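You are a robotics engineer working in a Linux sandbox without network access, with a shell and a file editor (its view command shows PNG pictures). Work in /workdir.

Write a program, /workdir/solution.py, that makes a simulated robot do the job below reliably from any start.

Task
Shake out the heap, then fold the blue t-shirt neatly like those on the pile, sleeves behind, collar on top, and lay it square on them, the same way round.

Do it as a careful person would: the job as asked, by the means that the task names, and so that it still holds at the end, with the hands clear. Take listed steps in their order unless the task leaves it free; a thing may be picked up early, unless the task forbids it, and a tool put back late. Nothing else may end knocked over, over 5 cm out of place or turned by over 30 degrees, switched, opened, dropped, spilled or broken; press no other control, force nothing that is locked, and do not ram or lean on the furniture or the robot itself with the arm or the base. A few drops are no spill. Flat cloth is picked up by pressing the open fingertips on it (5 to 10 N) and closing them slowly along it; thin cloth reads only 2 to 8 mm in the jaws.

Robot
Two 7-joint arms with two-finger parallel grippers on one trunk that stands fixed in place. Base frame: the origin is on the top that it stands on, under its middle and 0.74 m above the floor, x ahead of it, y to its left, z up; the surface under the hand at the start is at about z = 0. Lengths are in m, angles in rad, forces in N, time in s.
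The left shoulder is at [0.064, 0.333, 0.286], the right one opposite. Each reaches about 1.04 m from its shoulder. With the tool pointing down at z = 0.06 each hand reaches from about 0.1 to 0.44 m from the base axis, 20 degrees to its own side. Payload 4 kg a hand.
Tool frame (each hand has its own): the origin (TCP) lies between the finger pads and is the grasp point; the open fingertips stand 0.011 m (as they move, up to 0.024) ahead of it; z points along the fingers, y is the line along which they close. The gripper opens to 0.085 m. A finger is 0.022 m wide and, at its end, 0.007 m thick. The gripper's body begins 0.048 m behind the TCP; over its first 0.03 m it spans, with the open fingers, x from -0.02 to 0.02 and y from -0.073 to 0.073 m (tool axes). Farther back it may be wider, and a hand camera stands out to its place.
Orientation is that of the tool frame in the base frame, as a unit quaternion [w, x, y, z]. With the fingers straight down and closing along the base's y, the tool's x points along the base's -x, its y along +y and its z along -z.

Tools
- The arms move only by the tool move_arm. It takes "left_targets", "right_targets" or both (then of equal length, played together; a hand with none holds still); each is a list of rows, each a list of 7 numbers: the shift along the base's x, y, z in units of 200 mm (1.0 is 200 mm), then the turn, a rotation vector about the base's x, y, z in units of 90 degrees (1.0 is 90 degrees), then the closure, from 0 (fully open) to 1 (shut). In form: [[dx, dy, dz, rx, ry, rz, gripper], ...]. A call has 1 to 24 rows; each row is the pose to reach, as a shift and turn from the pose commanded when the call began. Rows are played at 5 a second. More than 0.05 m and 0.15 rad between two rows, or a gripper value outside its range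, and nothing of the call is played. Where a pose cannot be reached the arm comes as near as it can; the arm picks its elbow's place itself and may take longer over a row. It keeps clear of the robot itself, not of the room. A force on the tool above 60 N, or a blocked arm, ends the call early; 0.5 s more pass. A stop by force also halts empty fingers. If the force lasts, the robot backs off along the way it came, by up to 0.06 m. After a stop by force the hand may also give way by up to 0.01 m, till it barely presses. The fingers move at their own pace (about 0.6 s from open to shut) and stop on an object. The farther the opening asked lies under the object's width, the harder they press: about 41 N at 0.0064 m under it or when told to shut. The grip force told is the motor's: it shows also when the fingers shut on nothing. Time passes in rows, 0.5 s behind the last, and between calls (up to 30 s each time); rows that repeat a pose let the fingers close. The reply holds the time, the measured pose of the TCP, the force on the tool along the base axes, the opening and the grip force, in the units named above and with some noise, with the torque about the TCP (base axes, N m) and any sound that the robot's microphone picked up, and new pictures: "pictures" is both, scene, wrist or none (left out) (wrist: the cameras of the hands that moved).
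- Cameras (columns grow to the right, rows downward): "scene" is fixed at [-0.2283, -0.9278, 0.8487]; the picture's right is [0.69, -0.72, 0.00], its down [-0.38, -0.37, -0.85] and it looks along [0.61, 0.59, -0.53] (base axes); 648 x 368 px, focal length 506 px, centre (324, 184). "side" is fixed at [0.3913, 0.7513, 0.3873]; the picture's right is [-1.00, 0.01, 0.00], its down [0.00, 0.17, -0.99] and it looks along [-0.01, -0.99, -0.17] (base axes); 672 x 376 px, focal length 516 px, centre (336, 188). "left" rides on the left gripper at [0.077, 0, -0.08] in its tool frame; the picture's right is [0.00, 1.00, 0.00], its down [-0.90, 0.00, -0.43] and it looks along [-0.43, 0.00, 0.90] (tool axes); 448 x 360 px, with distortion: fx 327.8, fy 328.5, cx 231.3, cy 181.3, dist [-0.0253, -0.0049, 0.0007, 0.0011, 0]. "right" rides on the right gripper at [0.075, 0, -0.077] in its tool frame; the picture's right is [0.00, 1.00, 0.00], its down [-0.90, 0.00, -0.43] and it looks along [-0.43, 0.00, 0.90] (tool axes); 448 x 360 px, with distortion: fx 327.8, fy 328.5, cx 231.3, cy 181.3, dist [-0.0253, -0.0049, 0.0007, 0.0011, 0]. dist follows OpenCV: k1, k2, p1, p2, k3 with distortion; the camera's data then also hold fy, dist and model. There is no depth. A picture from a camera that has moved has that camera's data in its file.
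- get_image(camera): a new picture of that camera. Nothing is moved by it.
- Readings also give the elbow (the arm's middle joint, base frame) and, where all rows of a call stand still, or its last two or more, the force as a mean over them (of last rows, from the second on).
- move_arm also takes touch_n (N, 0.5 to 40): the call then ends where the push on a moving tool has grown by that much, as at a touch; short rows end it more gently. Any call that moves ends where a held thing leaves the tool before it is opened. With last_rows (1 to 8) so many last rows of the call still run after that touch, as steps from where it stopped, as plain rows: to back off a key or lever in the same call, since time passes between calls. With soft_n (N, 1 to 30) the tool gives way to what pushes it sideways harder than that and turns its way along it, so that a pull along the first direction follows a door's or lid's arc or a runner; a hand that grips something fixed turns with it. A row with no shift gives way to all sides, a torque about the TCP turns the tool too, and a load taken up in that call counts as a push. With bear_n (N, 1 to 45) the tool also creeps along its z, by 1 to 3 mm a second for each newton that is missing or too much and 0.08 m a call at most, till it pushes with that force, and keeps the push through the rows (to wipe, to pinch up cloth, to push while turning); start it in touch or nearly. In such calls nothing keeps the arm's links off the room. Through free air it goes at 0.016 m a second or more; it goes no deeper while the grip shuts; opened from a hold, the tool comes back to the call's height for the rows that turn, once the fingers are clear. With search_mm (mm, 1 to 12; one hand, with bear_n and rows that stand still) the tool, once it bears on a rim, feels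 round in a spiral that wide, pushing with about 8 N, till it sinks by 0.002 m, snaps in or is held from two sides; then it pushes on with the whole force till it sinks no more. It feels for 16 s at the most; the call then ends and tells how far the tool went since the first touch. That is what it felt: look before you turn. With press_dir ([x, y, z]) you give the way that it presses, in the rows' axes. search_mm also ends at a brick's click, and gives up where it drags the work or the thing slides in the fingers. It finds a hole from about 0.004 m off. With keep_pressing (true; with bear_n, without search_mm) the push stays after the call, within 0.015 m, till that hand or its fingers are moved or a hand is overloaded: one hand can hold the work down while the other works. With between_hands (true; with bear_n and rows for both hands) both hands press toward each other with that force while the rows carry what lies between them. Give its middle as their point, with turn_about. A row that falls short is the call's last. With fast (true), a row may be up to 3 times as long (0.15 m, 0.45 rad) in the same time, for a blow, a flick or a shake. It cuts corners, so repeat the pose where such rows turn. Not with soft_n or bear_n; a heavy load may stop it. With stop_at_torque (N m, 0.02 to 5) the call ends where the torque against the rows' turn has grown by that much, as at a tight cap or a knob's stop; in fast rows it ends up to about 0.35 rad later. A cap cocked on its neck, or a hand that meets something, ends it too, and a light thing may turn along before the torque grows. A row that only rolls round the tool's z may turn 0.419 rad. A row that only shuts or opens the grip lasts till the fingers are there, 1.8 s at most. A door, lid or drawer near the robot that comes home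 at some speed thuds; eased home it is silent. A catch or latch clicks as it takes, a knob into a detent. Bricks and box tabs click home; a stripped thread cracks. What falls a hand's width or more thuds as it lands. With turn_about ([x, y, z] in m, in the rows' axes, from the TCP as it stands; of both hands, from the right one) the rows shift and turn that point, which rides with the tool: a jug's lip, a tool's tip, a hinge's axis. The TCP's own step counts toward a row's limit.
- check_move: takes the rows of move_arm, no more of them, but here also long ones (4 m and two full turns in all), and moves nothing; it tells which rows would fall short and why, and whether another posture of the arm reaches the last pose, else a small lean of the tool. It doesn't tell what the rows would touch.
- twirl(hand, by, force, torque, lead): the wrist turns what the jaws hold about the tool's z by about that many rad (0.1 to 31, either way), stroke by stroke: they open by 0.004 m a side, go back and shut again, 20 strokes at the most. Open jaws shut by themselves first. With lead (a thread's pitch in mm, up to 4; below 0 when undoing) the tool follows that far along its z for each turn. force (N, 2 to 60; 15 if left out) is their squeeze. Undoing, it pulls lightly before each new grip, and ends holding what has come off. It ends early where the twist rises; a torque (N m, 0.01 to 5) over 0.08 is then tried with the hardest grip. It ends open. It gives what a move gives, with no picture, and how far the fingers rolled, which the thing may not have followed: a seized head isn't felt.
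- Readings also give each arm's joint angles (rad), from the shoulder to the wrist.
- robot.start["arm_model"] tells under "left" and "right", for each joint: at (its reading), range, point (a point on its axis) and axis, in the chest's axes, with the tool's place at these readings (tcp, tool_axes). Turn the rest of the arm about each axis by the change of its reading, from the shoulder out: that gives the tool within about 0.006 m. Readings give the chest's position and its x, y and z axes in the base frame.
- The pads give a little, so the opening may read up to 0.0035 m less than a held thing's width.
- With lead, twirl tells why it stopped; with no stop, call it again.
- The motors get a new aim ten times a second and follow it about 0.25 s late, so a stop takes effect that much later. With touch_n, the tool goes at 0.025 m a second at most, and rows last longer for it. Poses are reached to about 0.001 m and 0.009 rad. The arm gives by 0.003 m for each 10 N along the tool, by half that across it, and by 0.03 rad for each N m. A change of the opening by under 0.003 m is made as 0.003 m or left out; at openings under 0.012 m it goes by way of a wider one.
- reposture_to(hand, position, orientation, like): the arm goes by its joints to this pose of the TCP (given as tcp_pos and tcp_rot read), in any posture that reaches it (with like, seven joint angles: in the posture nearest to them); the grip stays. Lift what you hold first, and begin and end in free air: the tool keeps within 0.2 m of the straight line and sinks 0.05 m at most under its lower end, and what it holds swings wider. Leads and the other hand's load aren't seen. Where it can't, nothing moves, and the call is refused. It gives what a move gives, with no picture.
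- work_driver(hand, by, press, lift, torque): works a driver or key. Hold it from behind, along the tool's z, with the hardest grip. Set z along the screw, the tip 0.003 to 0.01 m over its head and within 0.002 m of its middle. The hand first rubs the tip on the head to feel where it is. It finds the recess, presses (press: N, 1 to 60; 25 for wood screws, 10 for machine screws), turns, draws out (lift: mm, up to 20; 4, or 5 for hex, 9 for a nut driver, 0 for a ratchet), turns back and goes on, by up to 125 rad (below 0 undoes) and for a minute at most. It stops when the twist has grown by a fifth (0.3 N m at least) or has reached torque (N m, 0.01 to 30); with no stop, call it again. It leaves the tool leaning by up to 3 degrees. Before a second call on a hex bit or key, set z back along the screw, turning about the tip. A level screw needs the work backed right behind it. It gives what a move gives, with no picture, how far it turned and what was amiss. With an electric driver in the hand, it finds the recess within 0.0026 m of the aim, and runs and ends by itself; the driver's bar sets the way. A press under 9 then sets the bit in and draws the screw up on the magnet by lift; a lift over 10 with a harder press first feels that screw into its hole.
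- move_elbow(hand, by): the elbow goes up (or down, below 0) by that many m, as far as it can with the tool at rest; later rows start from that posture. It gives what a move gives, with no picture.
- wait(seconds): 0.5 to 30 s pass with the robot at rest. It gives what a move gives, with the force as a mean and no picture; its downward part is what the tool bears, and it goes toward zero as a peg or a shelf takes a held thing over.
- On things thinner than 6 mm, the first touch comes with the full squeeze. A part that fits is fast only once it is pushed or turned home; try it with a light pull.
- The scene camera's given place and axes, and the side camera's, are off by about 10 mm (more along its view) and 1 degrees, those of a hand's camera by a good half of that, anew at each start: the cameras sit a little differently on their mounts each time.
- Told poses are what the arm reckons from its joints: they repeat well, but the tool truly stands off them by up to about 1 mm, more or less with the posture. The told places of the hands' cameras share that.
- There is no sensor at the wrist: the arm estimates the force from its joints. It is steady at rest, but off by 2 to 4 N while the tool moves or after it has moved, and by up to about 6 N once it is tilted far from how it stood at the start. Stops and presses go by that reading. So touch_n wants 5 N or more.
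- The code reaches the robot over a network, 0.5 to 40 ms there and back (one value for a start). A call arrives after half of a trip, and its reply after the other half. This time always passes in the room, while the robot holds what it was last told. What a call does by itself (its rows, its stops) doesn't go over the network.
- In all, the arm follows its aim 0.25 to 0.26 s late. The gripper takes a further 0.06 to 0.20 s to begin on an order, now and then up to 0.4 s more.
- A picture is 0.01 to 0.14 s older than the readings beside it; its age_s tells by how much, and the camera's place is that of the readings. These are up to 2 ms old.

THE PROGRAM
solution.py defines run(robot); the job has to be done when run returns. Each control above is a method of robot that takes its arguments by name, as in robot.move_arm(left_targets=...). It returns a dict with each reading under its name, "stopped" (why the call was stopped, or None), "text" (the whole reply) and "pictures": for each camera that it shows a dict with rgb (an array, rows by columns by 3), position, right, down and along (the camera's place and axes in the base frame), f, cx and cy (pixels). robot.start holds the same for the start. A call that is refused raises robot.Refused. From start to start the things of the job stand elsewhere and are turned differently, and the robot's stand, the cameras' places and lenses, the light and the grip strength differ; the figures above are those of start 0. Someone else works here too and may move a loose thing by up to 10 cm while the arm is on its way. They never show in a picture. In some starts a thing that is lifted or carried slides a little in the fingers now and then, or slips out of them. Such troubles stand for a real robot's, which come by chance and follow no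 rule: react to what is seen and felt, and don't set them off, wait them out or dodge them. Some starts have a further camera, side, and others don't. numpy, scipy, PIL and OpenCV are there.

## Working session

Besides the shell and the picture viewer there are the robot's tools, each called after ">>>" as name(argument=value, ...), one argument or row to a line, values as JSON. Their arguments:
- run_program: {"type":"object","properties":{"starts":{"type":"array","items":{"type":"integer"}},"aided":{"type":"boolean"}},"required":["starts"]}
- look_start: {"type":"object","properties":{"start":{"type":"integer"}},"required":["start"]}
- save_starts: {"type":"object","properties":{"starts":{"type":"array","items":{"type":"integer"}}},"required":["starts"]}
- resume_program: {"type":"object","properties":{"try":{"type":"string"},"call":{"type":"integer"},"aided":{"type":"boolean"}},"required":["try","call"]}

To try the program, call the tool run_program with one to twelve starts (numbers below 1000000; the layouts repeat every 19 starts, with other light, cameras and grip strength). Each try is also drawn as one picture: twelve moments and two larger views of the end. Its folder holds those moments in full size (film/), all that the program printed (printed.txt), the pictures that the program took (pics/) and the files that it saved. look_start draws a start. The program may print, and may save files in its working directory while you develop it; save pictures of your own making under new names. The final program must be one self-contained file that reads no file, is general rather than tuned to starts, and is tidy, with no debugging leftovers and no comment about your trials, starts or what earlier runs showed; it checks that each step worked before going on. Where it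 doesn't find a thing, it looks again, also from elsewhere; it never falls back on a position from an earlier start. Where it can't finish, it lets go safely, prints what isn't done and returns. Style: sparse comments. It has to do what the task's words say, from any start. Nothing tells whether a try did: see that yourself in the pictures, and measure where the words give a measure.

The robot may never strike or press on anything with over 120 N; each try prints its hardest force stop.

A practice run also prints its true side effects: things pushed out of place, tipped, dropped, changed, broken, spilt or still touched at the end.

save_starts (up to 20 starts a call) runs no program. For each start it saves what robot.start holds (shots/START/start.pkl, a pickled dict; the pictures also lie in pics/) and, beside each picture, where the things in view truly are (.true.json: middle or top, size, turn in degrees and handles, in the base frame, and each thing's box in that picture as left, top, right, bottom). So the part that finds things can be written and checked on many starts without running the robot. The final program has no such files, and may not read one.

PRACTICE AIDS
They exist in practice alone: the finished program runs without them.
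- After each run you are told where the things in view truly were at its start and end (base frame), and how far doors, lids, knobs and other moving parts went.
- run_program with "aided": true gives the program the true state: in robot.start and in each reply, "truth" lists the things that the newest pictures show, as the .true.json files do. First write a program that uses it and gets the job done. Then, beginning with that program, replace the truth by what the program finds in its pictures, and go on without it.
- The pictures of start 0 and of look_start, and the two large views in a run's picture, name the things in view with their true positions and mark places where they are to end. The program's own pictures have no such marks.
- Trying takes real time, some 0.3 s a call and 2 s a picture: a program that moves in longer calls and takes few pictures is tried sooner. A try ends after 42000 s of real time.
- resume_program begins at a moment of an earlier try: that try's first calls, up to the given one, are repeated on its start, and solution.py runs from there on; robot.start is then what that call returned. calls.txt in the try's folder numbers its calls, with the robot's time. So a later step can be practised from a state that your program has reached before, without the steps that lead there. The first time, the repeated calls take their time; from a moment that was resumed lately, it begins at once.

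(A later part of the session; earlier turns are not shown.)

View /workdir/v/a.png

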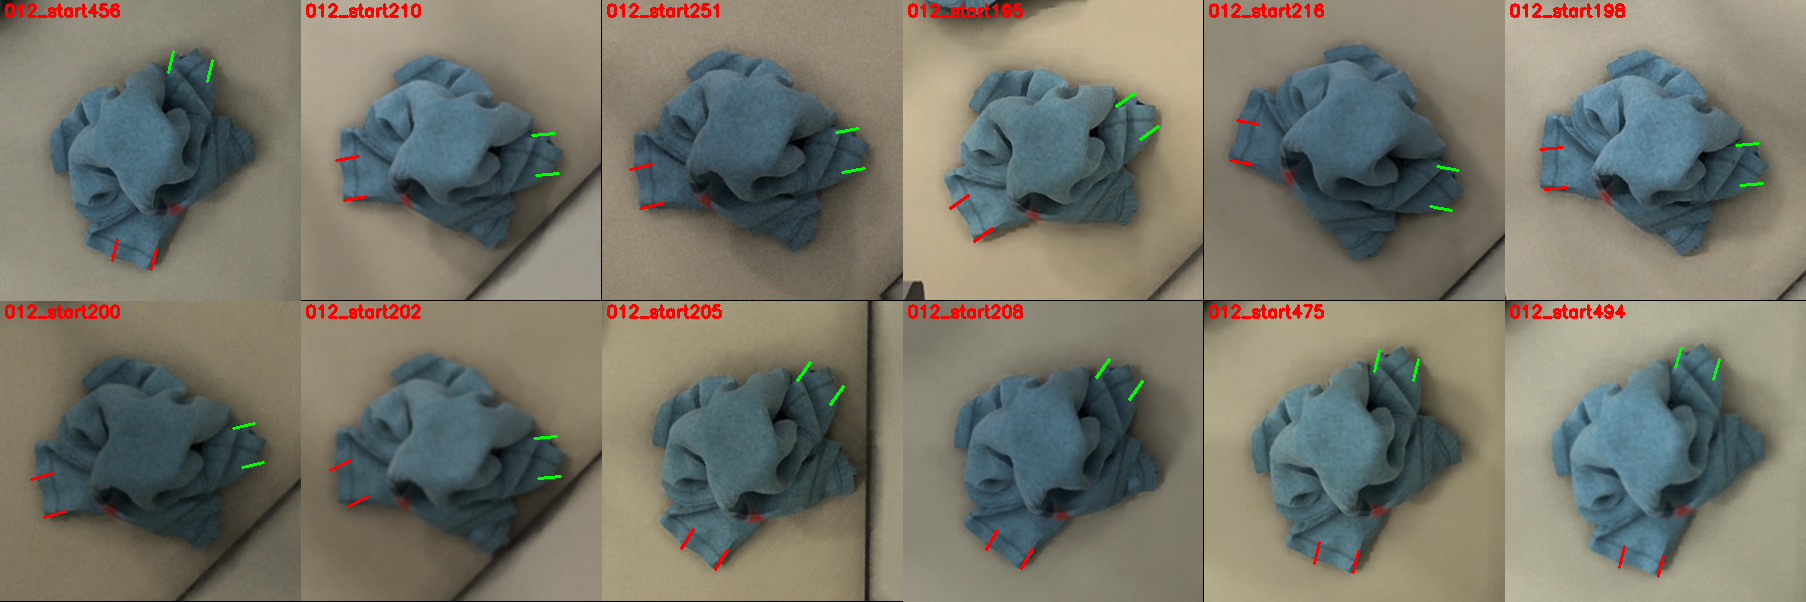

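```bash
cd /workdir; ls; cat mk.sh; wc -l src/*; cat src/00_head.py src/10_view.py
```

```text
e1.py
e2.py
e3.py
e4.py
e5.py
e5b.py
e6.py
e7.py
e8.py
fake.py
geo.py
kin.py
lib0.py
load.txt
mk.sh
mk0.sh
mont.py
mounts.pkl
old_arms.py
pics
runs
shots
show.py
solution.py
src
src_e8
start0
t1.py
t10.py
t11.py
t12.py
t13.py
t14.py
t15.py
t16.py
t17.py
t18.py
t19.py
t2.py
t3.py
t4.py
t5.py
t6.py
t7.py
t8.py
t9.py
v
walls.pkl
cat src/[0-3]*.py src/dev.py "$@" > solution.py
   66 src/00_head.py
  134 src/10_view.py
  185 src/15_cloth.py
  398 src/20_arms.py
   80 src/30_eye.py
  116 src/40_tracks.py
  380 src/50_job.py
   31 src/dev.py
 1390 total
"""Shake out a heaped t-shirt, fold it and lay it on the pile."""
import contextlib
import itertools
from dataclasses import dataclass

import cv2
import numpy as np
from scipy import ndimage, optimize
from scipy.spatial.transform import Rotation

HANDS = ('left', 'right')
DEG = np.pi / 180


class GiveUp(Exception):
    """The job cannot be finished."""


class Blocked(Exception):
    """A move cannot be planned, or was stopped on its way."""


class Mishap(Exception):
    """The shirt is no longer as the work needs it."""


    """A step was not begun, and can be tried after a new look."""


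def other(hand):
    return HANDS[1 - HANDS.index(hand)]


def unit(angle):
    return np.stack([np.cos(angle), np.sin(angle)], -1)


def across(v):
    return np.stack([-v[..., 1], v[..., 0]], -1)


def bearing(v):
    return np.arctan2(v[..., 1], v[..., 0])


def wrap(angle):
    return (angle + np.pi) % (2 * np.pi) - np.pi


def length(v):
    return np.linalg.norm(v, axis=-1)


def direction(v):
    return v / np.maximum(length(v), 1e-9)[..., None]


def dot(a, b):
    return (a * b).sum(-1)


def at_height(xy, z):
    xy = np.asarray(xy, float)
    return np.concatenate([xy, np.broadcast_to(z, xy.shape[:-1])[..., None]], -1)


# ---------------------------------------------------------------- pictures

class Grid:
    """A raster over the table: columns along x, rows along y."""

    def __init__(self, low, high, cell):
        self.low, self.cell = np.asarray(low, float), cell
        self.shape = tuple(np.ceil((np.asarray(high) - low) / cell).astype(int)[::-1])
        rows, columns = np.indices(self.shape)
        self.xy = self.low + cell * np.stack([columns, rows], -1)

    @classmethod
    def around(cls, centre, radius, cell):
        return cls(np.asarray(centre) - radius, np.asarray(centre) + radius, cell)

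    def pixel(self, xy):
        return (np.asarray(xy) - self.low) / self.cell

    def place(self, pixel):
        return self.low + self.cell * np.asarray(pixel, float)

    def read(self, image, xy, outside=0.0):
        pixel = self.pixel(xy)
        flat = pixel.reshape(-1, 2).T[::-1]
        values = ndimage.map_coordinates(image, flat, output=float, order=1, cval=outside)
        return values.reshape(pixel.shape[:-1])

    def fill(self, *polygons):
        image = np.zeros(self.shape, np.uint8)
        for polygon in polygons:
            cv2.fillPoly(image, [np.round(self.pixel(polygon) * 8).astype(np.int32)], 1, shift=3)
        return image > 0

    def distance(self, mask):
        """Signed distance to the mask in metres, negative inside it."""
        outer, inner = (cv2.distanceTransform(m.astype(np.uint8), cv2.DIST_L2, 5) for m in (~mask, mask))
        return np.clip((outer - inner + np.where(mask, 0.5, -0.5)) * self.cell, -1, 1)


class View:
    """A picture with its camera."""

    def __init__(self, picture):
        self.rgb = np.asarray(picture['rgb'])
        self.told = (np.array(picture['position'], float),
                     np.array([picture[k] for k in ('right', 'down', 'along')], float))
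        self.position, self.axes = self.told
        self.focal = np.array([picture['f'], picture.get('fy', picture['f'])])
        self.centre = np.array([picture['cx'], picture['cy']])
        self.dist = np.array(picture.get('dist', np.zeros(5)), float)
        self.clear = np.ones(self.rgb.shape[:2], np.uint8)

    def correct(self, mount):
        """Apply a shift and turn of the camera on its mount."""
        position, axes = self.told
        self.position = position + mount[:3] @ axes
        self.axes = Rotation.from_rotvec(mount[3:6]).as_matrix() @ axes
        return self

    def project(self, points):
        local = (points - self.position) @ self.axes.T
        depth = np.maximum(local[..., 2], 1e-3)
        x, y = np.clip(local[..., 0] / depth, -1.5, 1.5), np.clip(local[..., 1] / depth, -1.5, 1.5)
        k1, k2, p1, p2, k3 = self.dist
        r2 = x * x + y * y
        scale = 1 + r2 * (k1 + r2 * (k2 + r2 * k3))
        bent = np.stack([x * scale + 2 * p1 * x * y + p2 * (r2 + 2 * x * x),
                         y * scale + p1 * (r2 + 2 * y * y) + 2 * p2 * x * y], -1)
        return np.where(local[..., 2:] > 0.01, bent * self.focal + self.centre, -1e3)

    def rays(self, pixels):
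        flat = ((np.asarray(pixels, float) - self.centre) / self.focal).reshape(-1, 1, 2)
        ideal = cv2.undistortPoints(flat, np.eye(3), self.dist).reshape(np.shape(pixels))
        return direction(at_height(ideal, 1.0) @ self.axes)

    def hide_fingers(self):
        """Mask the dark fingers that reach in from the lower edge."""
        rgb = cv2.GaussianBlur(self.rgb, (0, 0), 1).astype(float)
        level = np.percentile(rgb.max(-1), 75)
        dark = (rgb.max(-1) < 0.5 * level) & (rgb[..., 2] - rgb[..., 0] < 0.25 * rgb[..., 2] + 3)
        height, width = dark.shape
        dark[:int(0.55 * height)] = False
        for half in (slice(0, width // 2), slice(width // 2, width)):
            labels, _ = ndimage.label(cv2.morphologyEx(dark[:, half].astype(np.uint8), cv2.MORPH_OPEN,
                                                       np.ones((5, 5))))
            finger = np.isin(labels, labels[-1][labels[-1] > 0])
            if finger.any():
                hull = cv2.convexHull(np.argwhere(finger)[:, ::-1] + [half.start, 0])
                cv2.fillPoly(self.clear, [hull], 0)
        self.clear = cv2.erode(self.clear, np.ones((13, 13)))
        return self

    def hide_spheres(self, centres, radii):
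        depths = (centres - self.position) @ self.axes[2]
        for pixel, depth, radius in zip(self.project(centres), depths, radii):
            if depth > radius:
                size = self.focal[0] * radius / depth * np.hypot(1, length((pixel - self.centre) / self.focal))
                cv2.circle(self.clear, tuple(pixel.astype(int)), int(size) + 2, 0, -1)
        return self

    def from_above(self, grid, z=0.0):
        """The picture laid on the plane at height z, and where it is valid."""
        pixels = self.project(at_height(grid.xy, z)).astype(np.float32)
        image = cv2.remap(self.rgb, pixels, None, cv2.INTER_CUBIC, borderMode=cv2.BORDER_REPLICATE)
        return image.astype(np.float32), cv2.remap(self.clear, pixels, None, cv2.INTER_NEAREST) > 0


def blueness(rgb):
    return (0.5 * (rgb[..., 1] + rgb[..., 2]) - rgb[..., 0]) / (rgb.max(-1) + 12.0)


def find_wall(views, bases):
    """The wall as (normal, offset): the longest dark line in the table's plane."""
    grid = Grid((-0.5, -1.0), (1.1, 1.0), 0.003)
    angles = np.arange(0, 360, 0.5) * DEG
    votes = np.zeros((len(angles), 400))
    for view in views:
        image, valid = view.from_above(grid)
        shade = np.log(image.mean(-1) + 5)
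        depth = cv2.morphologyEx(cv2.GaussianBlur(shade, (0, 0), 0.7), cv2.MORPH_BLACKHAT, np.ones((7, 7)))
        usable = cv2.erode((valid & (blueness(image) < 0.15)).astype(np.uint8), np.ones((7, 7))) > 0
        line = usable & (depth > 0.06)
        weights, points = np.minimum(depth[line], 0.3), grid.xy[line]
        for k, normal in enumerate(unit(angles)):
            bins = np.clip(np.round(points @ normal / grid.cell).astype(int), 0, 399)
            votes[k] += np.bincount(bins, weights, 400)
    votes[:, [0, -1]] = 0
    votes = ndimage.gaussian_filter1d(votes, 2, axis=1)
    offsets = np.arange(400) * grid.cell
    votes[offsets < (unit(angles) @ bases.T).max(1, keepdims=True) + 0.06] = 0
    k, j = np.unravel_index(votes.argmax(), votes.shape)
    return (unit(angles[k]), offsets[j]) if votes[k, j] > 5 else None
```

```bash
cd /workdir; cat src/15_cloth.py src/20_arms.py
```

```text
# ---------------------------------------------------------------- cloth in pictures

@dataclass
class Frame:
    """Coordinates on the table: v runs along the axis, toward the collar, and u to its left."""
    origin: np.ndarray
    axis: np.ndarray

    def at(self, u, v):
        return self.origin + np.multiply.outer(u, across(self.axis)) + np.multiply.outer(v, self.axis)

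    def local(self, xy):
        return (xy - self.origin) @ np.array([across(self.axis), self.axis]).T

    def moved(self, u, v, turn=0.0):
        return Frame(self.at(u, v), unit(bearing(self.axis) + turn))


def detail(image):
    shade = np.log(image.mean(-1) + 8)
    return cv2.GaussianBlur(shade, (0, 0), 0.7) - cv2.GaussianBlur(shade, (0, 0), 7)


def shrunk(mask, cells):
    kernel = cv2.getStructuringElement(cv2.MORPH_ELLIPSE, (2 * cells + 1,) * 2)
    return cv2.erode(mask.astype(np.uint8), kernel) > 0


def cloth_in(image, valid):
    blue = blueness(cv2.GaussianBlur(image, (0, 0), 0.6))
    split = 0.12
    for _ in range(3):
        cloth, rest = blue[valid & (blue > split)], blue[valid & (blue <= split)]
        if min(len(cloth), len(rest)) > 200:
            split = np.clip(0.55 * np.median(cloth) + 0.45 * np.median(rest), 0.05, 0.25)
    return valid & (blue > split)


def peak(scores):
    """The best score of a map and its place, to a part of a cell."""
    _, best, _, (x, y) = cv2.minMaxLoc(scores)
    if not (0 < x < scores.shape[1] - 1 and 0 < y < scores.shape[0] - 1):
        return -1.0, np.array([x, y], float)
    lines = scores[y, x - 1:x + 2], scores[y - 1:y + 2, x]
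    return best, np.array([x, y]) + [0.5 * (a - c) / min(a - 2 * b + c, -1e-6) for a, b, c in lines]


class Spots:
    """Spots on the cloth that were found again in several pictures."""

    def __init__(self, views, centre, z, doubt, reach):
        self.views, self.z, self.trust = views, z, 0.0012 / doubt
        grid, half = Grid.around(centre, 0.2, 0.0012), 13
        reach = int(reach / grid.cell)
        layers = [view.from_above(grid, z) for view in views]
        images = [detail(image) for image, _ in layers]
        inner = [shrunk(ndimage.binary_fill_holes(cloth_in(*layer)) & layer[1], half) for layer in layers]
        border = np.pad(np.ones(np.subtract(grid.shape, 2 * (half + reach + 1)), bool), half + reach + 1)
        first = np.argmax([mask.sum() for mask in inner])
        corners = cv2.goodFeaturesToTrack(images[first], 50, 0.01, 9, mask=(inner[first] & border).astype(np.uint8), blockSize=9)
        corners = np.zeros((0, 2), int) if corners is None else corners[:, 0].astype(int)
        places, found = np.zeros((len(corners), len(views), 2)), np.zeros((len(corners), len(views)))
        for (k, (x, y)), (j, image) in itertools.product(enumerate(corners), enumerate(images)):
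            patch, window = (picture[y - r:y + r + 1, x - r:x + r + 1] for picture, r in ((images[first], half), (image, half + reach)))
            scores = cv2.matchTemplate(window, patch, cv2.TM_CCOEFF_NORMED)
            score, shift = peak(scores)
            places[k, j] = shift - reach + (x, y)
            rival = cv2.circle(scores, tuple(shift.round().astype(int)), 4, -1.0, -1).max()
            found[k, j] = score > max(0.6, rival + 0.08) and inner[j][int(places[k, j, 1]), int(places[k, j, 0])]
        points = at_height(grid.place(places), z)[found.sum(1) > 1]
        self.found = found[found.sum(1) > 1]
        self.rays = np.stack([direction(points[:, j] - view.position) @ view.axes.T for j, view in enumerate(views)], 1)

    def meet(self, mount):
        """Where the rays to each spot meet, and by how much they miss it and it misses the likely height."""
        origins = np.array([view.correct(mount).position for view in self.views])
        rays = np.einsum('svi,vij->svj', self.rays, np.array([view.axes for view in self.views]))
        normal = self.found[..., None, None] * (np.eye(3) - rays[..., None] * rays[..., None, :])
        level = np.diag([0, 0, self.trust ** 2])
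        points = np.linalg.solve(normal.sum(1) + level, (normal @ origins[..., None]).sum(1) + level[:, 2:] * self.z)
        misses = normal @ (points[:, None] - origins[..., None])
        return points[..., 0], np.append(misses, self.trust * (points[:, 2] - self.z))


def calibrate(bundles, mount):
    """The camera's shift and turn on its mount that make its pictures agree."""
    def misses(trial):
        parts = [np.arcsinh(spots.meet(trial)[1] / 0.0012) / np.sqrt(len(spots.found) + 10) for spots in bundles]
        return np.concatenate(parts + [trial / ([0.005] * 3 + [0.01] * 3)])

    return optimize.least_squares(misses, mount, x_scale=0.005, max_nfev=30).x


def trace(*lines, mirror=True):
    """Points (u, v) along the given lines and their mirror images."""
    points = np.concatenate([np.linspace(a, b, int(length(np.subtract(b, a)) / 0.008) + 1, endpoint=False)
                             for line in lines for a, b in zip(line, line[1:])])
    return np.vstack([points, points * [-1, 1]]) if mirror else points


class Shape:
    """The cloth that some pictures show, laid on the plane at height z."""

    def __init__(self, views, grid, z):
        self.grid = grid
        self.seen, self.marks, bare, bright = np.zeros((4, *grid.shape), bool)
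        for view in views:
            image, valid = view.from_above(grid, z)
            blue = cloth_in(image, valid)
            cloth = ndimage.binary_fill_holes(blue)
            self.seen |= valid
            self.marks |= cloth & ~blue & (image[..., 0] > np.median(image[blue, 0] if blue.any() else 0))
            bare |= valid & ~cloth
            if (valid & ~cloth).any():
                bright |= valid & (image.mean(-1) > 0.4 * np.median(image[valid & ~cloth]))
        self.mask, self.dark = self.seen & ~bare, self.seen & ~bright

    def without(self, polygon):
        """Treat an area as unseen."""
        self.seen = self.seen & ~self.grid.fill(polygon)
        self.mask = self.mask & self.seen
        return self

    def patches(self, mask, least):
        labels, count = ndimage.label(~shrunk(~shrunk(mask, 2), 2))
        sizes = np.bincount(labels.ravel())[1:] * self.grid.cell ** 2
        return [ndimage.binary_fill_holes(labels == k + 1) for k in np.argsort(-sizes) if sizes[k] > least]

    def keep(self, patch):
        self.mask = self.mask & patch
        return self

    @property
    def points(self):
        return self.grid.xy[self.mask]

    def print_centre(self, near, radius):
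        """The middle of the print's bright parts around a place, if they show there."""
        spots = self.grid.xy[self.marks & shrunk(self.mask, 3) & (length(self.grid.xy - near) < radius)]
        return np.median(spots, axis=0) if len(spots) * self.grid.cell ** 2 > 0.0003 else None

    def fit(self, outline, near=None):
        """The frame in which an outline lies best on the cloth's edge, and the share of it that does."""
        distance, known = self.grid.distance(self.mask), shrunk(self.seen, 3).astype(np.float32)
        middle = outline.mean(0)
        u, v = (outline - middle).T

        def gaps(pose):
            axis = unit(pose[..., 2:])
            xy = pose[..., None, :2] + u[:, None] * across(axis) + v[:, None] * axis
            return np.abs(self.grid.read(distance, xy)), self.grid.read(known, xy)

        def cost(pose, scale=0.003):
            gap, weight = gaps(pose)
            return (weight * np.log1p((gap / scale) ** 2) + (1 - weight) * 1.5).mean(-1)

        if near is None:
            step, depth = round(0.012 / self.grid.cell), np.hypot(u, v).min()
            centres = self.grid.xy[::step, ::step][np.abs(distance[::step, ::step] + depth - 0.005) < 0.022]
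            seeds = np.array([[*centre, turn] for centre in centres for turn in np.arange(60) * 6 * DEG])
            if not len(seeds):
                return None, 0.0
            costs = cost(seeds, 0.008).reshape(-1, 4, 15).swapaxes(0, 1).reshape(4, -1)
            seeds = seeds.reshape(-1, 4, 15, 3).swapaxes(0, 1).reshape(4, -1, 3)[np.arange(4), costs.argmin(1)]
        else:
            shifts = itertools.product(*[np.arange(-5, 6) * 0.01] * 2, np.arange(-3, 4) * 4 * DEG)
            seeds = np.array([*near.at(*middle), bearing(near.axis)]) + list(shifts)
            seeds = seeds[[cost(seeds, 0.008).argmin()]]
        simplex = np.vstack([np.zeros(3), np.diag([0.005, 0.005, 0.04])])
        pose = min((optimize.minimize(cost, seed, method='Nelder-Mead', options=dict(initial_simplex=seed + simplex))
                    for seed in seeds), key=lambda result: result.fun).x
        gap, weight = gaps(pose)
        return Frame(pose[:2], unit(pose[2])).moved(*-middle), np.mean(weight * (gap < 0.007))

    def sides(self, frame, rows):
        """How far the cloth reaches to the left and to the right at each v."""
        u, v = frame.local(self.points).T
        bands = np.abs(v - np.asarray(rows)[:, None]) < 0.006
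        return np.where(bands, u, -1).max(1), np.where(bands, -u, -1).max(1)

    def ends(self, frame, low, high):
        """The least and the greatest v of the cloth between two u."""
        u, v = frame.local(self.points).T
        inside = v[(u > low) & (u < high)]
        return np.percentile(inside, [0.3, 99.7]) if len(inside) else np.zeros(2)
# ---------------------------------------------------------------- arms
# A pose is [x, y, z, yaw, pitch, roll, opening]. The place is that of the fingertips, yaw is the
# bearing of the camera's side of the hand, and pitch leans the wrist toward that side.

WIDEST = 0.085
HAND_SPHERES = np.array([
    [0, 0, -0.26, 0.047], [0, 0, -0.21, 0.047], [0, 0, -0.16, 0.047], [0.055, 0, -0.16, 0.033],
    [0, 0, -0.11, 0.042], [0.083, 0, -0.09, 0.028], [-0.05, 0, -0.1, 0.022],
    [0, 0.038, -0.06, 0.026], [0, -0.038, -0.06, 0.026], [0, 0.008, -0.005, 0.014], [0, -0.008, -0.005, 0.014]])
SPREAD = np.array([0, 0, 0, 0, 0, 0, 0, 0.12, -0.12, 0.5, -0.5])
RADII = np.concatenate([[0.06, 0.065, 0.075, 0.065, 0.055, 0.055], HAND_SPHERES[:, 3]])
MARGIN = 0.012
TOLERABLE = 4.0
TILTS = np.vstack([[0, 0], 14 * DEG * unit(np.arange(4) * 90 * DEG), 28 * DEG * unit(np.arange(8) * 45 * DEG)])


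def tip_length(opening):
    return 0.024 - 0.013 * (opening / WIDEST) ** 2.6


def tool_axes(pose):
    cy, cp, cr = np.moveaxis(np.cos(pose[..., 3:6]), -1, 0)
    sy, sp, sr = np.moveaxis(np.sin(pose[..., 3:6]), -1, 0)
    return np.stack([cy * cp, sy * cp, -sp,
                     sy * cr - cy * sp * sr, -sy * sp * sr - cy * cr, -cp * sr,
                     -cy * sp * cr - sy * sr, cy * sr - sy * sp * cr, -cp * cr], -1).reshape(cy.shape + (3, 3))


def tool_point(pose):
    return pose[..., :3] - tip_length(pose[..., 6:]) * tool_axes(pose)[..., 2, :]


def make_poses(xy, z, closing, lean=(0.0, 0.0), opening=0.0):
    """Poses whose jaws close along the bearing `closing`, the wrist leaning along the vector `lean`."""
    xy, lean = np.asarray(xy, float), np.asarray(lean, float)
    yaw = np.asarray(closing) + np.pi / 2
    parts = xy[..., 0], xy[..., 1], z, yaw, dot(lean, unit(yaw)), dot(lean, unit(np.asarray(closing))), opening
    return np.stack(np.broadcast_arrays(*parts), -1)


def raised(pose, by, opening=None):
    pose = pose + np.multiply.outer(by, np.eye(7)[2])
    if opening is not None:
        pose[..., 6] = opening
    return pose


def efforts(path):
    """How many plain rows each step of a path takes."""
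    turns = Rotation.from_matrix(tool_axes(path))
    return np.maximum(length(np.diff(tool_point(path), axis=0)) / 0.047, (turns[1:].inv() * turns[:-1]).magnitude() / 0.142)


def excess(value):
    return (np.maximum(value, 0) / 0.003) ** 2


def soften(strain):
    return 2 * np.sqrt(strain + 1) - 2


class Arm:
    """One arm, reckoned with its elbow up."""

    def __init__(self, start, hand):
        model = start['arm_model'][hand]
        points = np.array(model['point']) @ np.array(start['chest axes']) + start['chest position']
        self.base = points[0, :2]
        self.shoulder = np.append(self.base, points[1, 2])
        self.upper, self.fore = length(points[3] - points[1]), length(points[5] - points[3])
        self.hand = length(np.array(model['tcp']) - model['point'][5])
        self.sense = np.sign(model['axis'][0][2])
        self.limits = np.array(model['range'])[:, 1]

    def skeleton(self, pose):
        axes = tool_axes(pose)
        tcp = pose[..., :3] - tip_length(pose[..., 6:]) * axes[..., 2, :]
        wrist = tcp - self.hand * axes[..., 2, :]
        span = length(wrist - self.shoulder)[..., None]
        along = (wrist - self.shoulder) / span
        out = np.minimum((span ** 2 + self.upper ** 2 - self.fore ** 2) / (2 * span), self.upper)
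        up = direction(np.eye(3)[2] - along * along[..., 2:])
        return axes, tcp, wrist, self.shoulder + out * along + np.sqrt(self.upper ** 2 - out ** 2) * up

    def azimuth(self, pose):
        return bearing(self.skeleton(pose)[2][..., :2] - self.base)

    def body(self, pose):
        """Centres of the spheres that cover the arm, and how far it is beyond its joints' limits."""
        axes, tcp, wrist, elbow = self.skeleton(pose)
        local = HAND_SPHERES[:, :3] + (SPREAD * pose[..., 6:])[..., None] * np.eye(3)[1]
        links = [elbow + k * (self.shoulder - elbow) for k in (0.55, 0.25)] + \
                [elbow + k * (wrist - elbow) for k in (0, 0.33, 0.66, 1)]
        centres = np.concatenate([np.stack(links, -2), tcp[..., None, :] + local @ axes], -2)
        span, azimuth = length(wrist - self.shoulder), bearing(wrist[..., :2] - self.base)
        bend = np.arccos(np.clip(dot(direction(wrist - elbow), axes[..., 2, :]), -1, 1))
        beyond = (0.262 - span, span - (self.upper + self.fore - 0.02), 0.16 - length(wrist[..., :2] - self.base),
                  0.1 * (bend - self.limits[5] + 0.1), 0.1 * (np.abs(azimuth) - self.limits[0] + 0.04),
                  0.1 * (np.abs(pose[..., 3] - azimuth) - self.limits[6] + 0.4))
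        return centres, sum(map(excess, beyond))

    def joints(self, pose):
        axes, _, wrist, elbow = self.skeleton(pose)
        azimuth = self.azimuth(pose)
        slopes = [np.arctan2(v[:2] @ unit(azimuth), v[2]) for v in (elbow - self.shoulder, wrist - elbow, axes[2])]
        return np.array([self.sense * azimuth, slopes[0], 0, wrap(slopes[1] - slopes[0]), 0,
                         wrap(slopes[2] - slopes[1]), self.sense * (pose[3] - azimuth)])

    def untwisted(self, poses):
        return poses - np.eye(7)[3] * 2 * np.pi * np.round(np.mean(poses[..., 3] - self.azimuth(poses)) / (2 * np.pi))

    def polar(self, pose):
        offset, azimuth = pose[:2] - self.base, self.azimuth(pose)
        return np.array([azimuth + wrap(bearing(offset) - azimuth), length(offset), *pose[2:]])

    def cartesian(self, polar):
        return np.concatenate([self.base + polar[..., 1:2] * unit(polar[..., 0]), polar[..., 2:]], -1)


@dataclass
class Plan:
    paths: np.ndarray
    hands: tuple
< truncated lines 309-323 >
...m.base, 0.057, 0.34] for arm in self.arms.values()] +
                              [[0, 0, 0.052, 0.06], [0.045, 0, 0.04, 0.11], [-0.025, 0, 0.04, 0.25], [-0.085, 0, 0.055, 1.0]])
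        self.rest = {}

    def alone(self, hand, poses):
        centres, strain = self.arms[hand].body(poses)
        radii = RADII + MARGIN
        strain = strain + excess(centres[..., :2] @ self.wall[0] + radii - self.wall[1]).sum(-1)
        strain = strain + excess(RADII[6:-2] + 0.005 - centres[..., 6:-2, 2]).sum(-1)
        x, y, z = np.moveaxis(centres[..., 2:, None, :], -1, 0)
        beside = np.hypot(x - self.posts[:, 0], y - self.posts[:, 1]) - self.posts[:, 2]
        gaps = np.maximum(beside, z - self.posts[:, 3]).min(-1)
        return centres, strain + excess(np.minimum(radii[2:], 0.057) - gaps).sum(-1)

    def together(self, paths):
        (left, first), (right, second) = (self.alone(hand, path) for hand, path in zip(HANDS, paths))
        squares = dot(left, left)[..., None] + dot(right, right)[..., None, :] - 2 * left @ np.swapaxes(right, -1, -2)
        gaps = np.sqrt(np.maximum(squares, 0)) - RADII - RADII[:, None]
        return first + second + excess(MARGIN + 0.008 - gaps).sum((-1, -2))

    def relax(self, paths, slack, hands, stiffness=4.0):
        """Bend both arms' paths, as far as their slack allows, till they keep clear."""
        free = np.argwhere(slack.any(1))
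        probes = np.zeros((2, len(free) + 1, 1, 7))
        probes[free[:, 0], np.arange(len(free)) + 1, 0, free[:, 1]] = 1e-5
        scale = slack / np.maximum(slack.max(1, keepdims=True), 1e-9)

        def cost(flat):
            bends = flat.reshape(slack.shape)
            strains = self.together((paths + bends * slack)[:, None] + probes)
            slope = np.zeros(slack.shape)
            slope[free[:, 0], :, free[:, 1]] = (strains[1:] - strains[0]) / 1e-5
            steps = np.diff(bends * scale, axis=1)
            slope = slope * slack + 2 * bends - 2 * stiffness * scale * np.diff(steps, axis=1, prepend=0, append=0)
            return strains[0].sum() + (bends ** 2).sum() + stiffness * (steps ** 2).sum(), slope.ravel()

        result = optimize.minimize(cost, np.zeros(slack.size), jac=True, method='L-BFGS-B',
                                   options=dict(maxfun=90, ftol=1e-4))
        paths = paths + result.x.reshape(slack.shape) * slack
        return Plan(paths, tuple(hands), self.together(paths).max(), result.fun / paths.shape[1])

    def grips(self, hand, track):
        """The two ways round in which a hand can follow a track."""
        flipped = track * [1, 1, 1, 1, -1, -1, 1] + np.eye(7)[3] * np.pi
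        return np.array([self.arms[hand].untwisted(poses) for poses in (track, flipped)])

    def sketch(self, tracks, hands=None):
        """Ways to share one or two tracks between the hands, as (rough cost, paths, hands), best first."""
        frames = np.arange(len(tracks[0]))
        tilts = np.zeros((len(TILTS), 1, len(frames), 7))
        tilts[..., 4:6] = TILTS[:, None, None]
        tilts[:, :, tracks[0][:, 2] < 0.005, 5] = 0
        ways = {}
        for hand in hands or HANDS:
            poses = np.concatenate([self.grips(hand, track) for track in tracks])
            price = dot(tilts, tilts) / (12 * DEG) ** 2
            best = (soften(self.alone(hand, poses + tilts)[1]) + price).argmin(0)
            ways[hand] = list(zip(poses, poses + tilts[best, 0, frames], price[best, 0, frames].mean(1)))
        options = []
        for chosen in [hands] if hands else itertools.permutations(HANDS, len(tracks)):
            lists = [ways[hand][2 * chosen.index(hand):][:2] if hand in chosen else
                     [(np.tile(self.rest[hand], (len(frames), 1)),) * 2 + (0,)] for hand in HANDS]
            options += [(*map(np.array, zip(*pair)), chosen) for pair in itertools.product(*lists)]
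        strains = soften(self.together(np.stack([option[1] for option in options], 1))).mean(1)
        return sorted(((strain + prices.sum(), paths, chosen)
                       for strain, (paths, _, prices, chosen) in zip(strains, options)), key=lambda option: option[0])

    def plan(self, tracks, hands=None, tries=3):
        """Paths along one or two tracks; where the fingertips press, both stay level."""
        plans = []
        for _, paths, chosen in self.sketch(tracks, hands)[:tries]:
            slack = np.zeros(paths.shape)
            for hand in chosen:
                slack[HANDS.index(hand), :, 3:6] = 12 * DEG
                slack[HANDS.index(hand), tracks[0][:, 2] < 0.005, 3:6] = 8 * DEG, 10 * DEG, 0
            plans.append(self.relax(paths, slack, chosen))
            if plans[-1].cost < 0.3:
                break
        return min(plans, key=lambda plan: plan.cost)

    def route(self, starts, ends):
        """A way through free air for both hands, from random trees grown at its two ends."""
        arms, random = list(self.arms.values()), np.random.default_rng(0)
        first, last = (np.array([arm.polar(pose) for arm, pose in zip(arms, pair)]) for pair in (starts, ends))
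        allowed = TOLERABLE / 2 + 1.5 * self.together(np.stack([starts, ends], 1)).max()

        def poses(states):
            return np.array([arm.cartesian(states[..., k, :]) for k, arm in enumerate(arms)])

        def far(a, b):
            return length((a - b) * [0.5, 1, 1, 0.2, 0.35, 0.35, 0]).max(-1)

        def free(a, b):
            return self.together(poses(np.linspace(a, b, 32))).max(0) < allowed

        def extent(way):
            return sum(map(far, way, way[1:]))

        trees, ways = ([[first]], [[last]]), [[first, last]] if free(first, last) else []
        for spread in np.linspace(0.3, 1.3, 50):
            if len(ways) > 25 or ways and min(map(extent, ways)) < (1 + spread) * far(first, last) + 0.1:
                break
            shares = np.clip(random.uniform(-0.5, 1.5, (80, 2, 1)) + random.normal(0, spread / 4, (80, 2, 7)), 0, 1)
            vias = first + shares * (last - first) + spread * random.normal(0, [0.35, 0.08, 0.06, 0.4, 0.2, 0.2, 0], (80, 2, 7))
            vias[..., 2] = np.maximum(vias[..., 2], np.minimum(first, last)[:, 2])
            vias = vias[(self.together(poses(vias)) < TOLERABLE / 4) & (vias[..., 1] > 0.12).all(1)][:40]
            if not len(vias):
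                continue
            links = []
            for tree in trees:
                tips = np.array([chain[-1] for chain in tree])
                nearest = far(vias[:, None], tips).argmin(1)
                links.append([tree[k] + [via] if good else None for k, via, good in zip(nearest, vias, free(tips[nearest], vias))])
                tree.extend(filter(None, links[-1]))
            ways += [out + back[-2::-1] for out, back in zip(*links) if out and back]
        if not ways:
            raise Blocked('no free way')
        way = min(ways, key=extent)
        return poses(np.concatenate([np.linspace(a, b, int(far(a, b) / 0.01) + 2)[1:] for a, b in zip(way, way[1:])]))

    def choose_rests(self, work):
        """Poses in which each hand waits, out of the camera's sight of the work."""
        for hand, arm in self.arms.items():
            toward = bearing(work - arm.base)
            turn, radius, z, pitch = (a.ravel() for a in np.meshgrid(
                np.arange(-70, 71, 10) * DEG, (0.22, 0.27, 0.32), (0.25, 0.33, 0.41), (-0.3, 0, 0.3)))
            xy = arm.base + radius[:, None] * unit(toward + turn)
            poses = np.column_stack([xy, z, toward + turn, pitch, 0 * z, 0 * z])
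            centres, strain = self.alone(hand, poses)
            nearness = np.maximum(0.46 - 0.4 * np.minimum(centres[..., 2], 0.5) - length(centres[..., :2] - work), 0).max(-1)
            room = np.maximum((centres[..., :2] @ self.wall[0] + RADII).max(-1) + 0.05 - self.wall[1], 0)
            between = np.maximum(0.42 - length(xy - self.arms[other(hand)].base), 0)
            self.rest[hand] = poses[np.argmin(strain + 30 * (nearness + room + between) + 2 * np.abs(turn) + np.abs(pitch) - 3 * radius)]


class Body:
    """Drives the robot and keeps the poses that it was last told."""

    def __init__(self, robot):
        self.robot, self.reading = robot, robot.start
        self.planner = Planner(robot.start)
        self.pose = {}
        for hand, arm in self.planner.arms.items():
            yaw = bearing(robot.start[hand + '_tcp_pos'][:2] - arm.base) + arm.sense * robot.start[hand + '_joint angles'][6]
            self.pose[hand] = self.measured(hand, yaw, self.width(hand))

    def width(self, hand):
        return float(np.clip(self.reading[hand + '_grip_width'], 0, WIDEST))

    def measured(self, hand, near_yaw, opening):
        turn = Rotation.from_quat(np.roll(self.reading[hand + '_tcp_rot'], -1))
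        tips = self.reading[hand + '_tcp_pos'] + turn.apply([0, 0, tip_length(opening)])
        yaw, pitch, roll = (turn * Rotation.from_euler('x', np.pi)).as_euler('ZYX')
        return np.array([*tips, near_yaw + wrap(yaw - near_yaw), pitch, roll, opening])

    def play(self, paths, fast=False, smooth=False, patience=2, **options):
        """Move hands through poses, together; tell why they stopped, if they did."""
        paths = {hand: np.vstack([self.pose[hand], path]) for hand, path in paths.items()}
        steps = np.max([efforts(path) for path in paths.values()], 0) / (3 if fast else 1) + 1e-6
        if smooth:
            total = np.append(0, np.cumsum(steps))
            clock = np.interp(np.linspace(0, total[-1], int(total[-1] * 1.02) + 2)[1:], total, np.arange(len(total)))
        else:
            clock = np.concatenate([k + np.arange(1, n + 1) / n for k, n in enumerate(np.ceil(steps * 1.02))])
        rows = {hand: np.column_stack([np.interp(clock, np.arange(len(path)), c) for c in path.T])
                for hand, path in paths.items()}
        while True:
            count = min(self.safe_rows(hand, poses[:24]) for hand, poses in rows.items())
            targets = {hand + '_targets': self.targets(hand, poses[:count]) for hand, poses in rows.items()}
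            self.reading = self.robot.move_arm(**targets, **options, **({'fast': True} if fast else {}))
            stopped, short = self.reading['stopped'], 'out of reach' in self.reading['text']
            for hand, poses in rows.items():
                aim = poses[count - 1]
                self.pose[hand] = self.measured(hand, aim[3], aim[6]) if stopped or short else aim
            if stopped:
                return stopped
            if short:
                return self.catch_up({hand: poses[count - 1:] for hand, poses in rows.items()}, patience, **options)
            rows = {hand: poses[count:] for hand, poses in rows.items() if count < len(poses)}
            if not rows:
                return None
            for hand in rows:
                self.straighten(hand, 0.06, free=smooth)

    def catch_up(self, rows, patience, **options):
        """After a pose that fell short, set the elbows right and go on."""
        if not patience:
            missed = max(length(poses[-1, :3] - self.pose[hand][:3]) for hand, poses in rows.items())
            return 'out of reach' if missed > 0.012 else None
        for hand in HANDS:
            self.straighten(hand, 0.02, free=False)
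        return self.play(rows, patience=patience - 1, **options)

    def drift(self, hand):
        return self.reading[hand + '_elbow'] - self.planner.arms[hand].skeleton(self.pose[hand])[3]

    def safe_rows(self, hand, poses):
        """Twisting the hand swings the elbow aside: how many rows can go before it is set right."""
        arm, (normal, offset) = self.planner.arms[hand], self.planner.wall
        twist = np.abs(poses[:, 3] - arm.azimuth(poses) - self.pose[hand][3] + arm.azimuth(self.pose[hand]))
        room = offset - 0.075 - (arm.skeleton(poses)[3] + self.drift(hand))[:, :2] @ normal
        beyond = 0.125 * twist > np.clip(room, 0.04, 0.13)
        return max(beyond.argmax(), 1) if beyond.any() else len(poses)

    def targets(self, hand, poses):
        turns = Rotation.from_matrix(np.swapaxes(tool_axes(poses), 1, 2) @ tool_axes(self.pose[hand]))
        return np.column_stack([(tool_point(poses) - tool_point(self.pose[hand])) / 0.2,
                                turns.as_rotvec() / (np.pi / 2), np.clip(1 - poses[:, 6] / WIDEST, 0, 1)]).tolist()

    def move(self, paths, **options):
        trouble = self.play(paths, **options)
        if trouble:
            raise Blocked(trouble)

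    def travel(self, goals):
        """Go through free air; a hand with no goal goes to its rest."""
        starts = np.array([self.pose[hand] for hand in HANDS])
        ends = np.array([goals.get(hand, self.planner.rest[hand]) for hand in HANDS])
        self.move(dict(zip(HANDS, self.planner.route(starts, ends))), smooth=True)
        for hand in HANDS:
            self.straighten(hand, 0.045, free=True)

    def straighten(self, hand, limit, free):
        """Bring an elbow that has drifted aside back up; an empty hand may go by its joints."""
        twisted = np.abs(self.planner.arms[hand].joints(self.pose[hand]) - self.reading[hand + '_joint angles'])
        if free and twisted[[2, 6]].max() > 0.7:
            self.reposture(hand)
        if length(self.drift(hand)) > limit:
            self.reading = self.robot.move_elbow(hand=hand, by=0.2)

    def reposture(self, hand):
        pose = self.pose[hand]
        quaternion = np.roll(Rotation.from_matrix(tool_axes(pose).T).as_quat(), 1)
        with contextlib.suppress(self.robot.Refused):
            self.reading = self.robot.reposture_to(
                hand=hand, position=tool_point(pose).tolist(), orientation=quaternion.tolist(),
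                like=self.planner.arms[hand].joints(pose).tolist())

    def holds(self, hand):
        return self.pose[hand][6] == 0 and self.width(hand) > 0.0012

    def pinch(self, plan):
        """From above the cloth, press the open fingertips on it and close them along it."""
        paths = plan.part([1, 1, 2])
        for poses in paths.values():
            poses[2, 3:6] = poses[0, 3:6]
            poses[:, 2] += np.array([0.018, 0, 0]) + 0.009 * abs(np.sin(poses[0, 4]))
        self.move({hand: poses[:2] for hand, poses in paths.items()})
        self.move({hand: poses[2] for hand, poses in paths.items()})

    def release(self, ends):
        """Open the fingers, draw back along them and rise; `ends` gives the opened and the risen pose."""
        opening, leaving = {}, {}
        for hand, (opened, risen) in ends.items():
            held = self.pose[hand].copy()
            opened = np.concatenate([opened[:3], held[3:6], opened[6:]])
            held[2] = opened[2] = opened[2] + opened[6] / 2 * abs(np.sin(held[5])) + 0.009 * abs(np.sin(held[4]))
            opening[hand] = np.linspace(held, opened, 3)
            leaving[hand] = [raised(opened - np.append(0.03 * tool_axes(opened)[2], np.zeros(4)), 0.01), risen]
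        self.play(opening)
        self.play(leaving)
```

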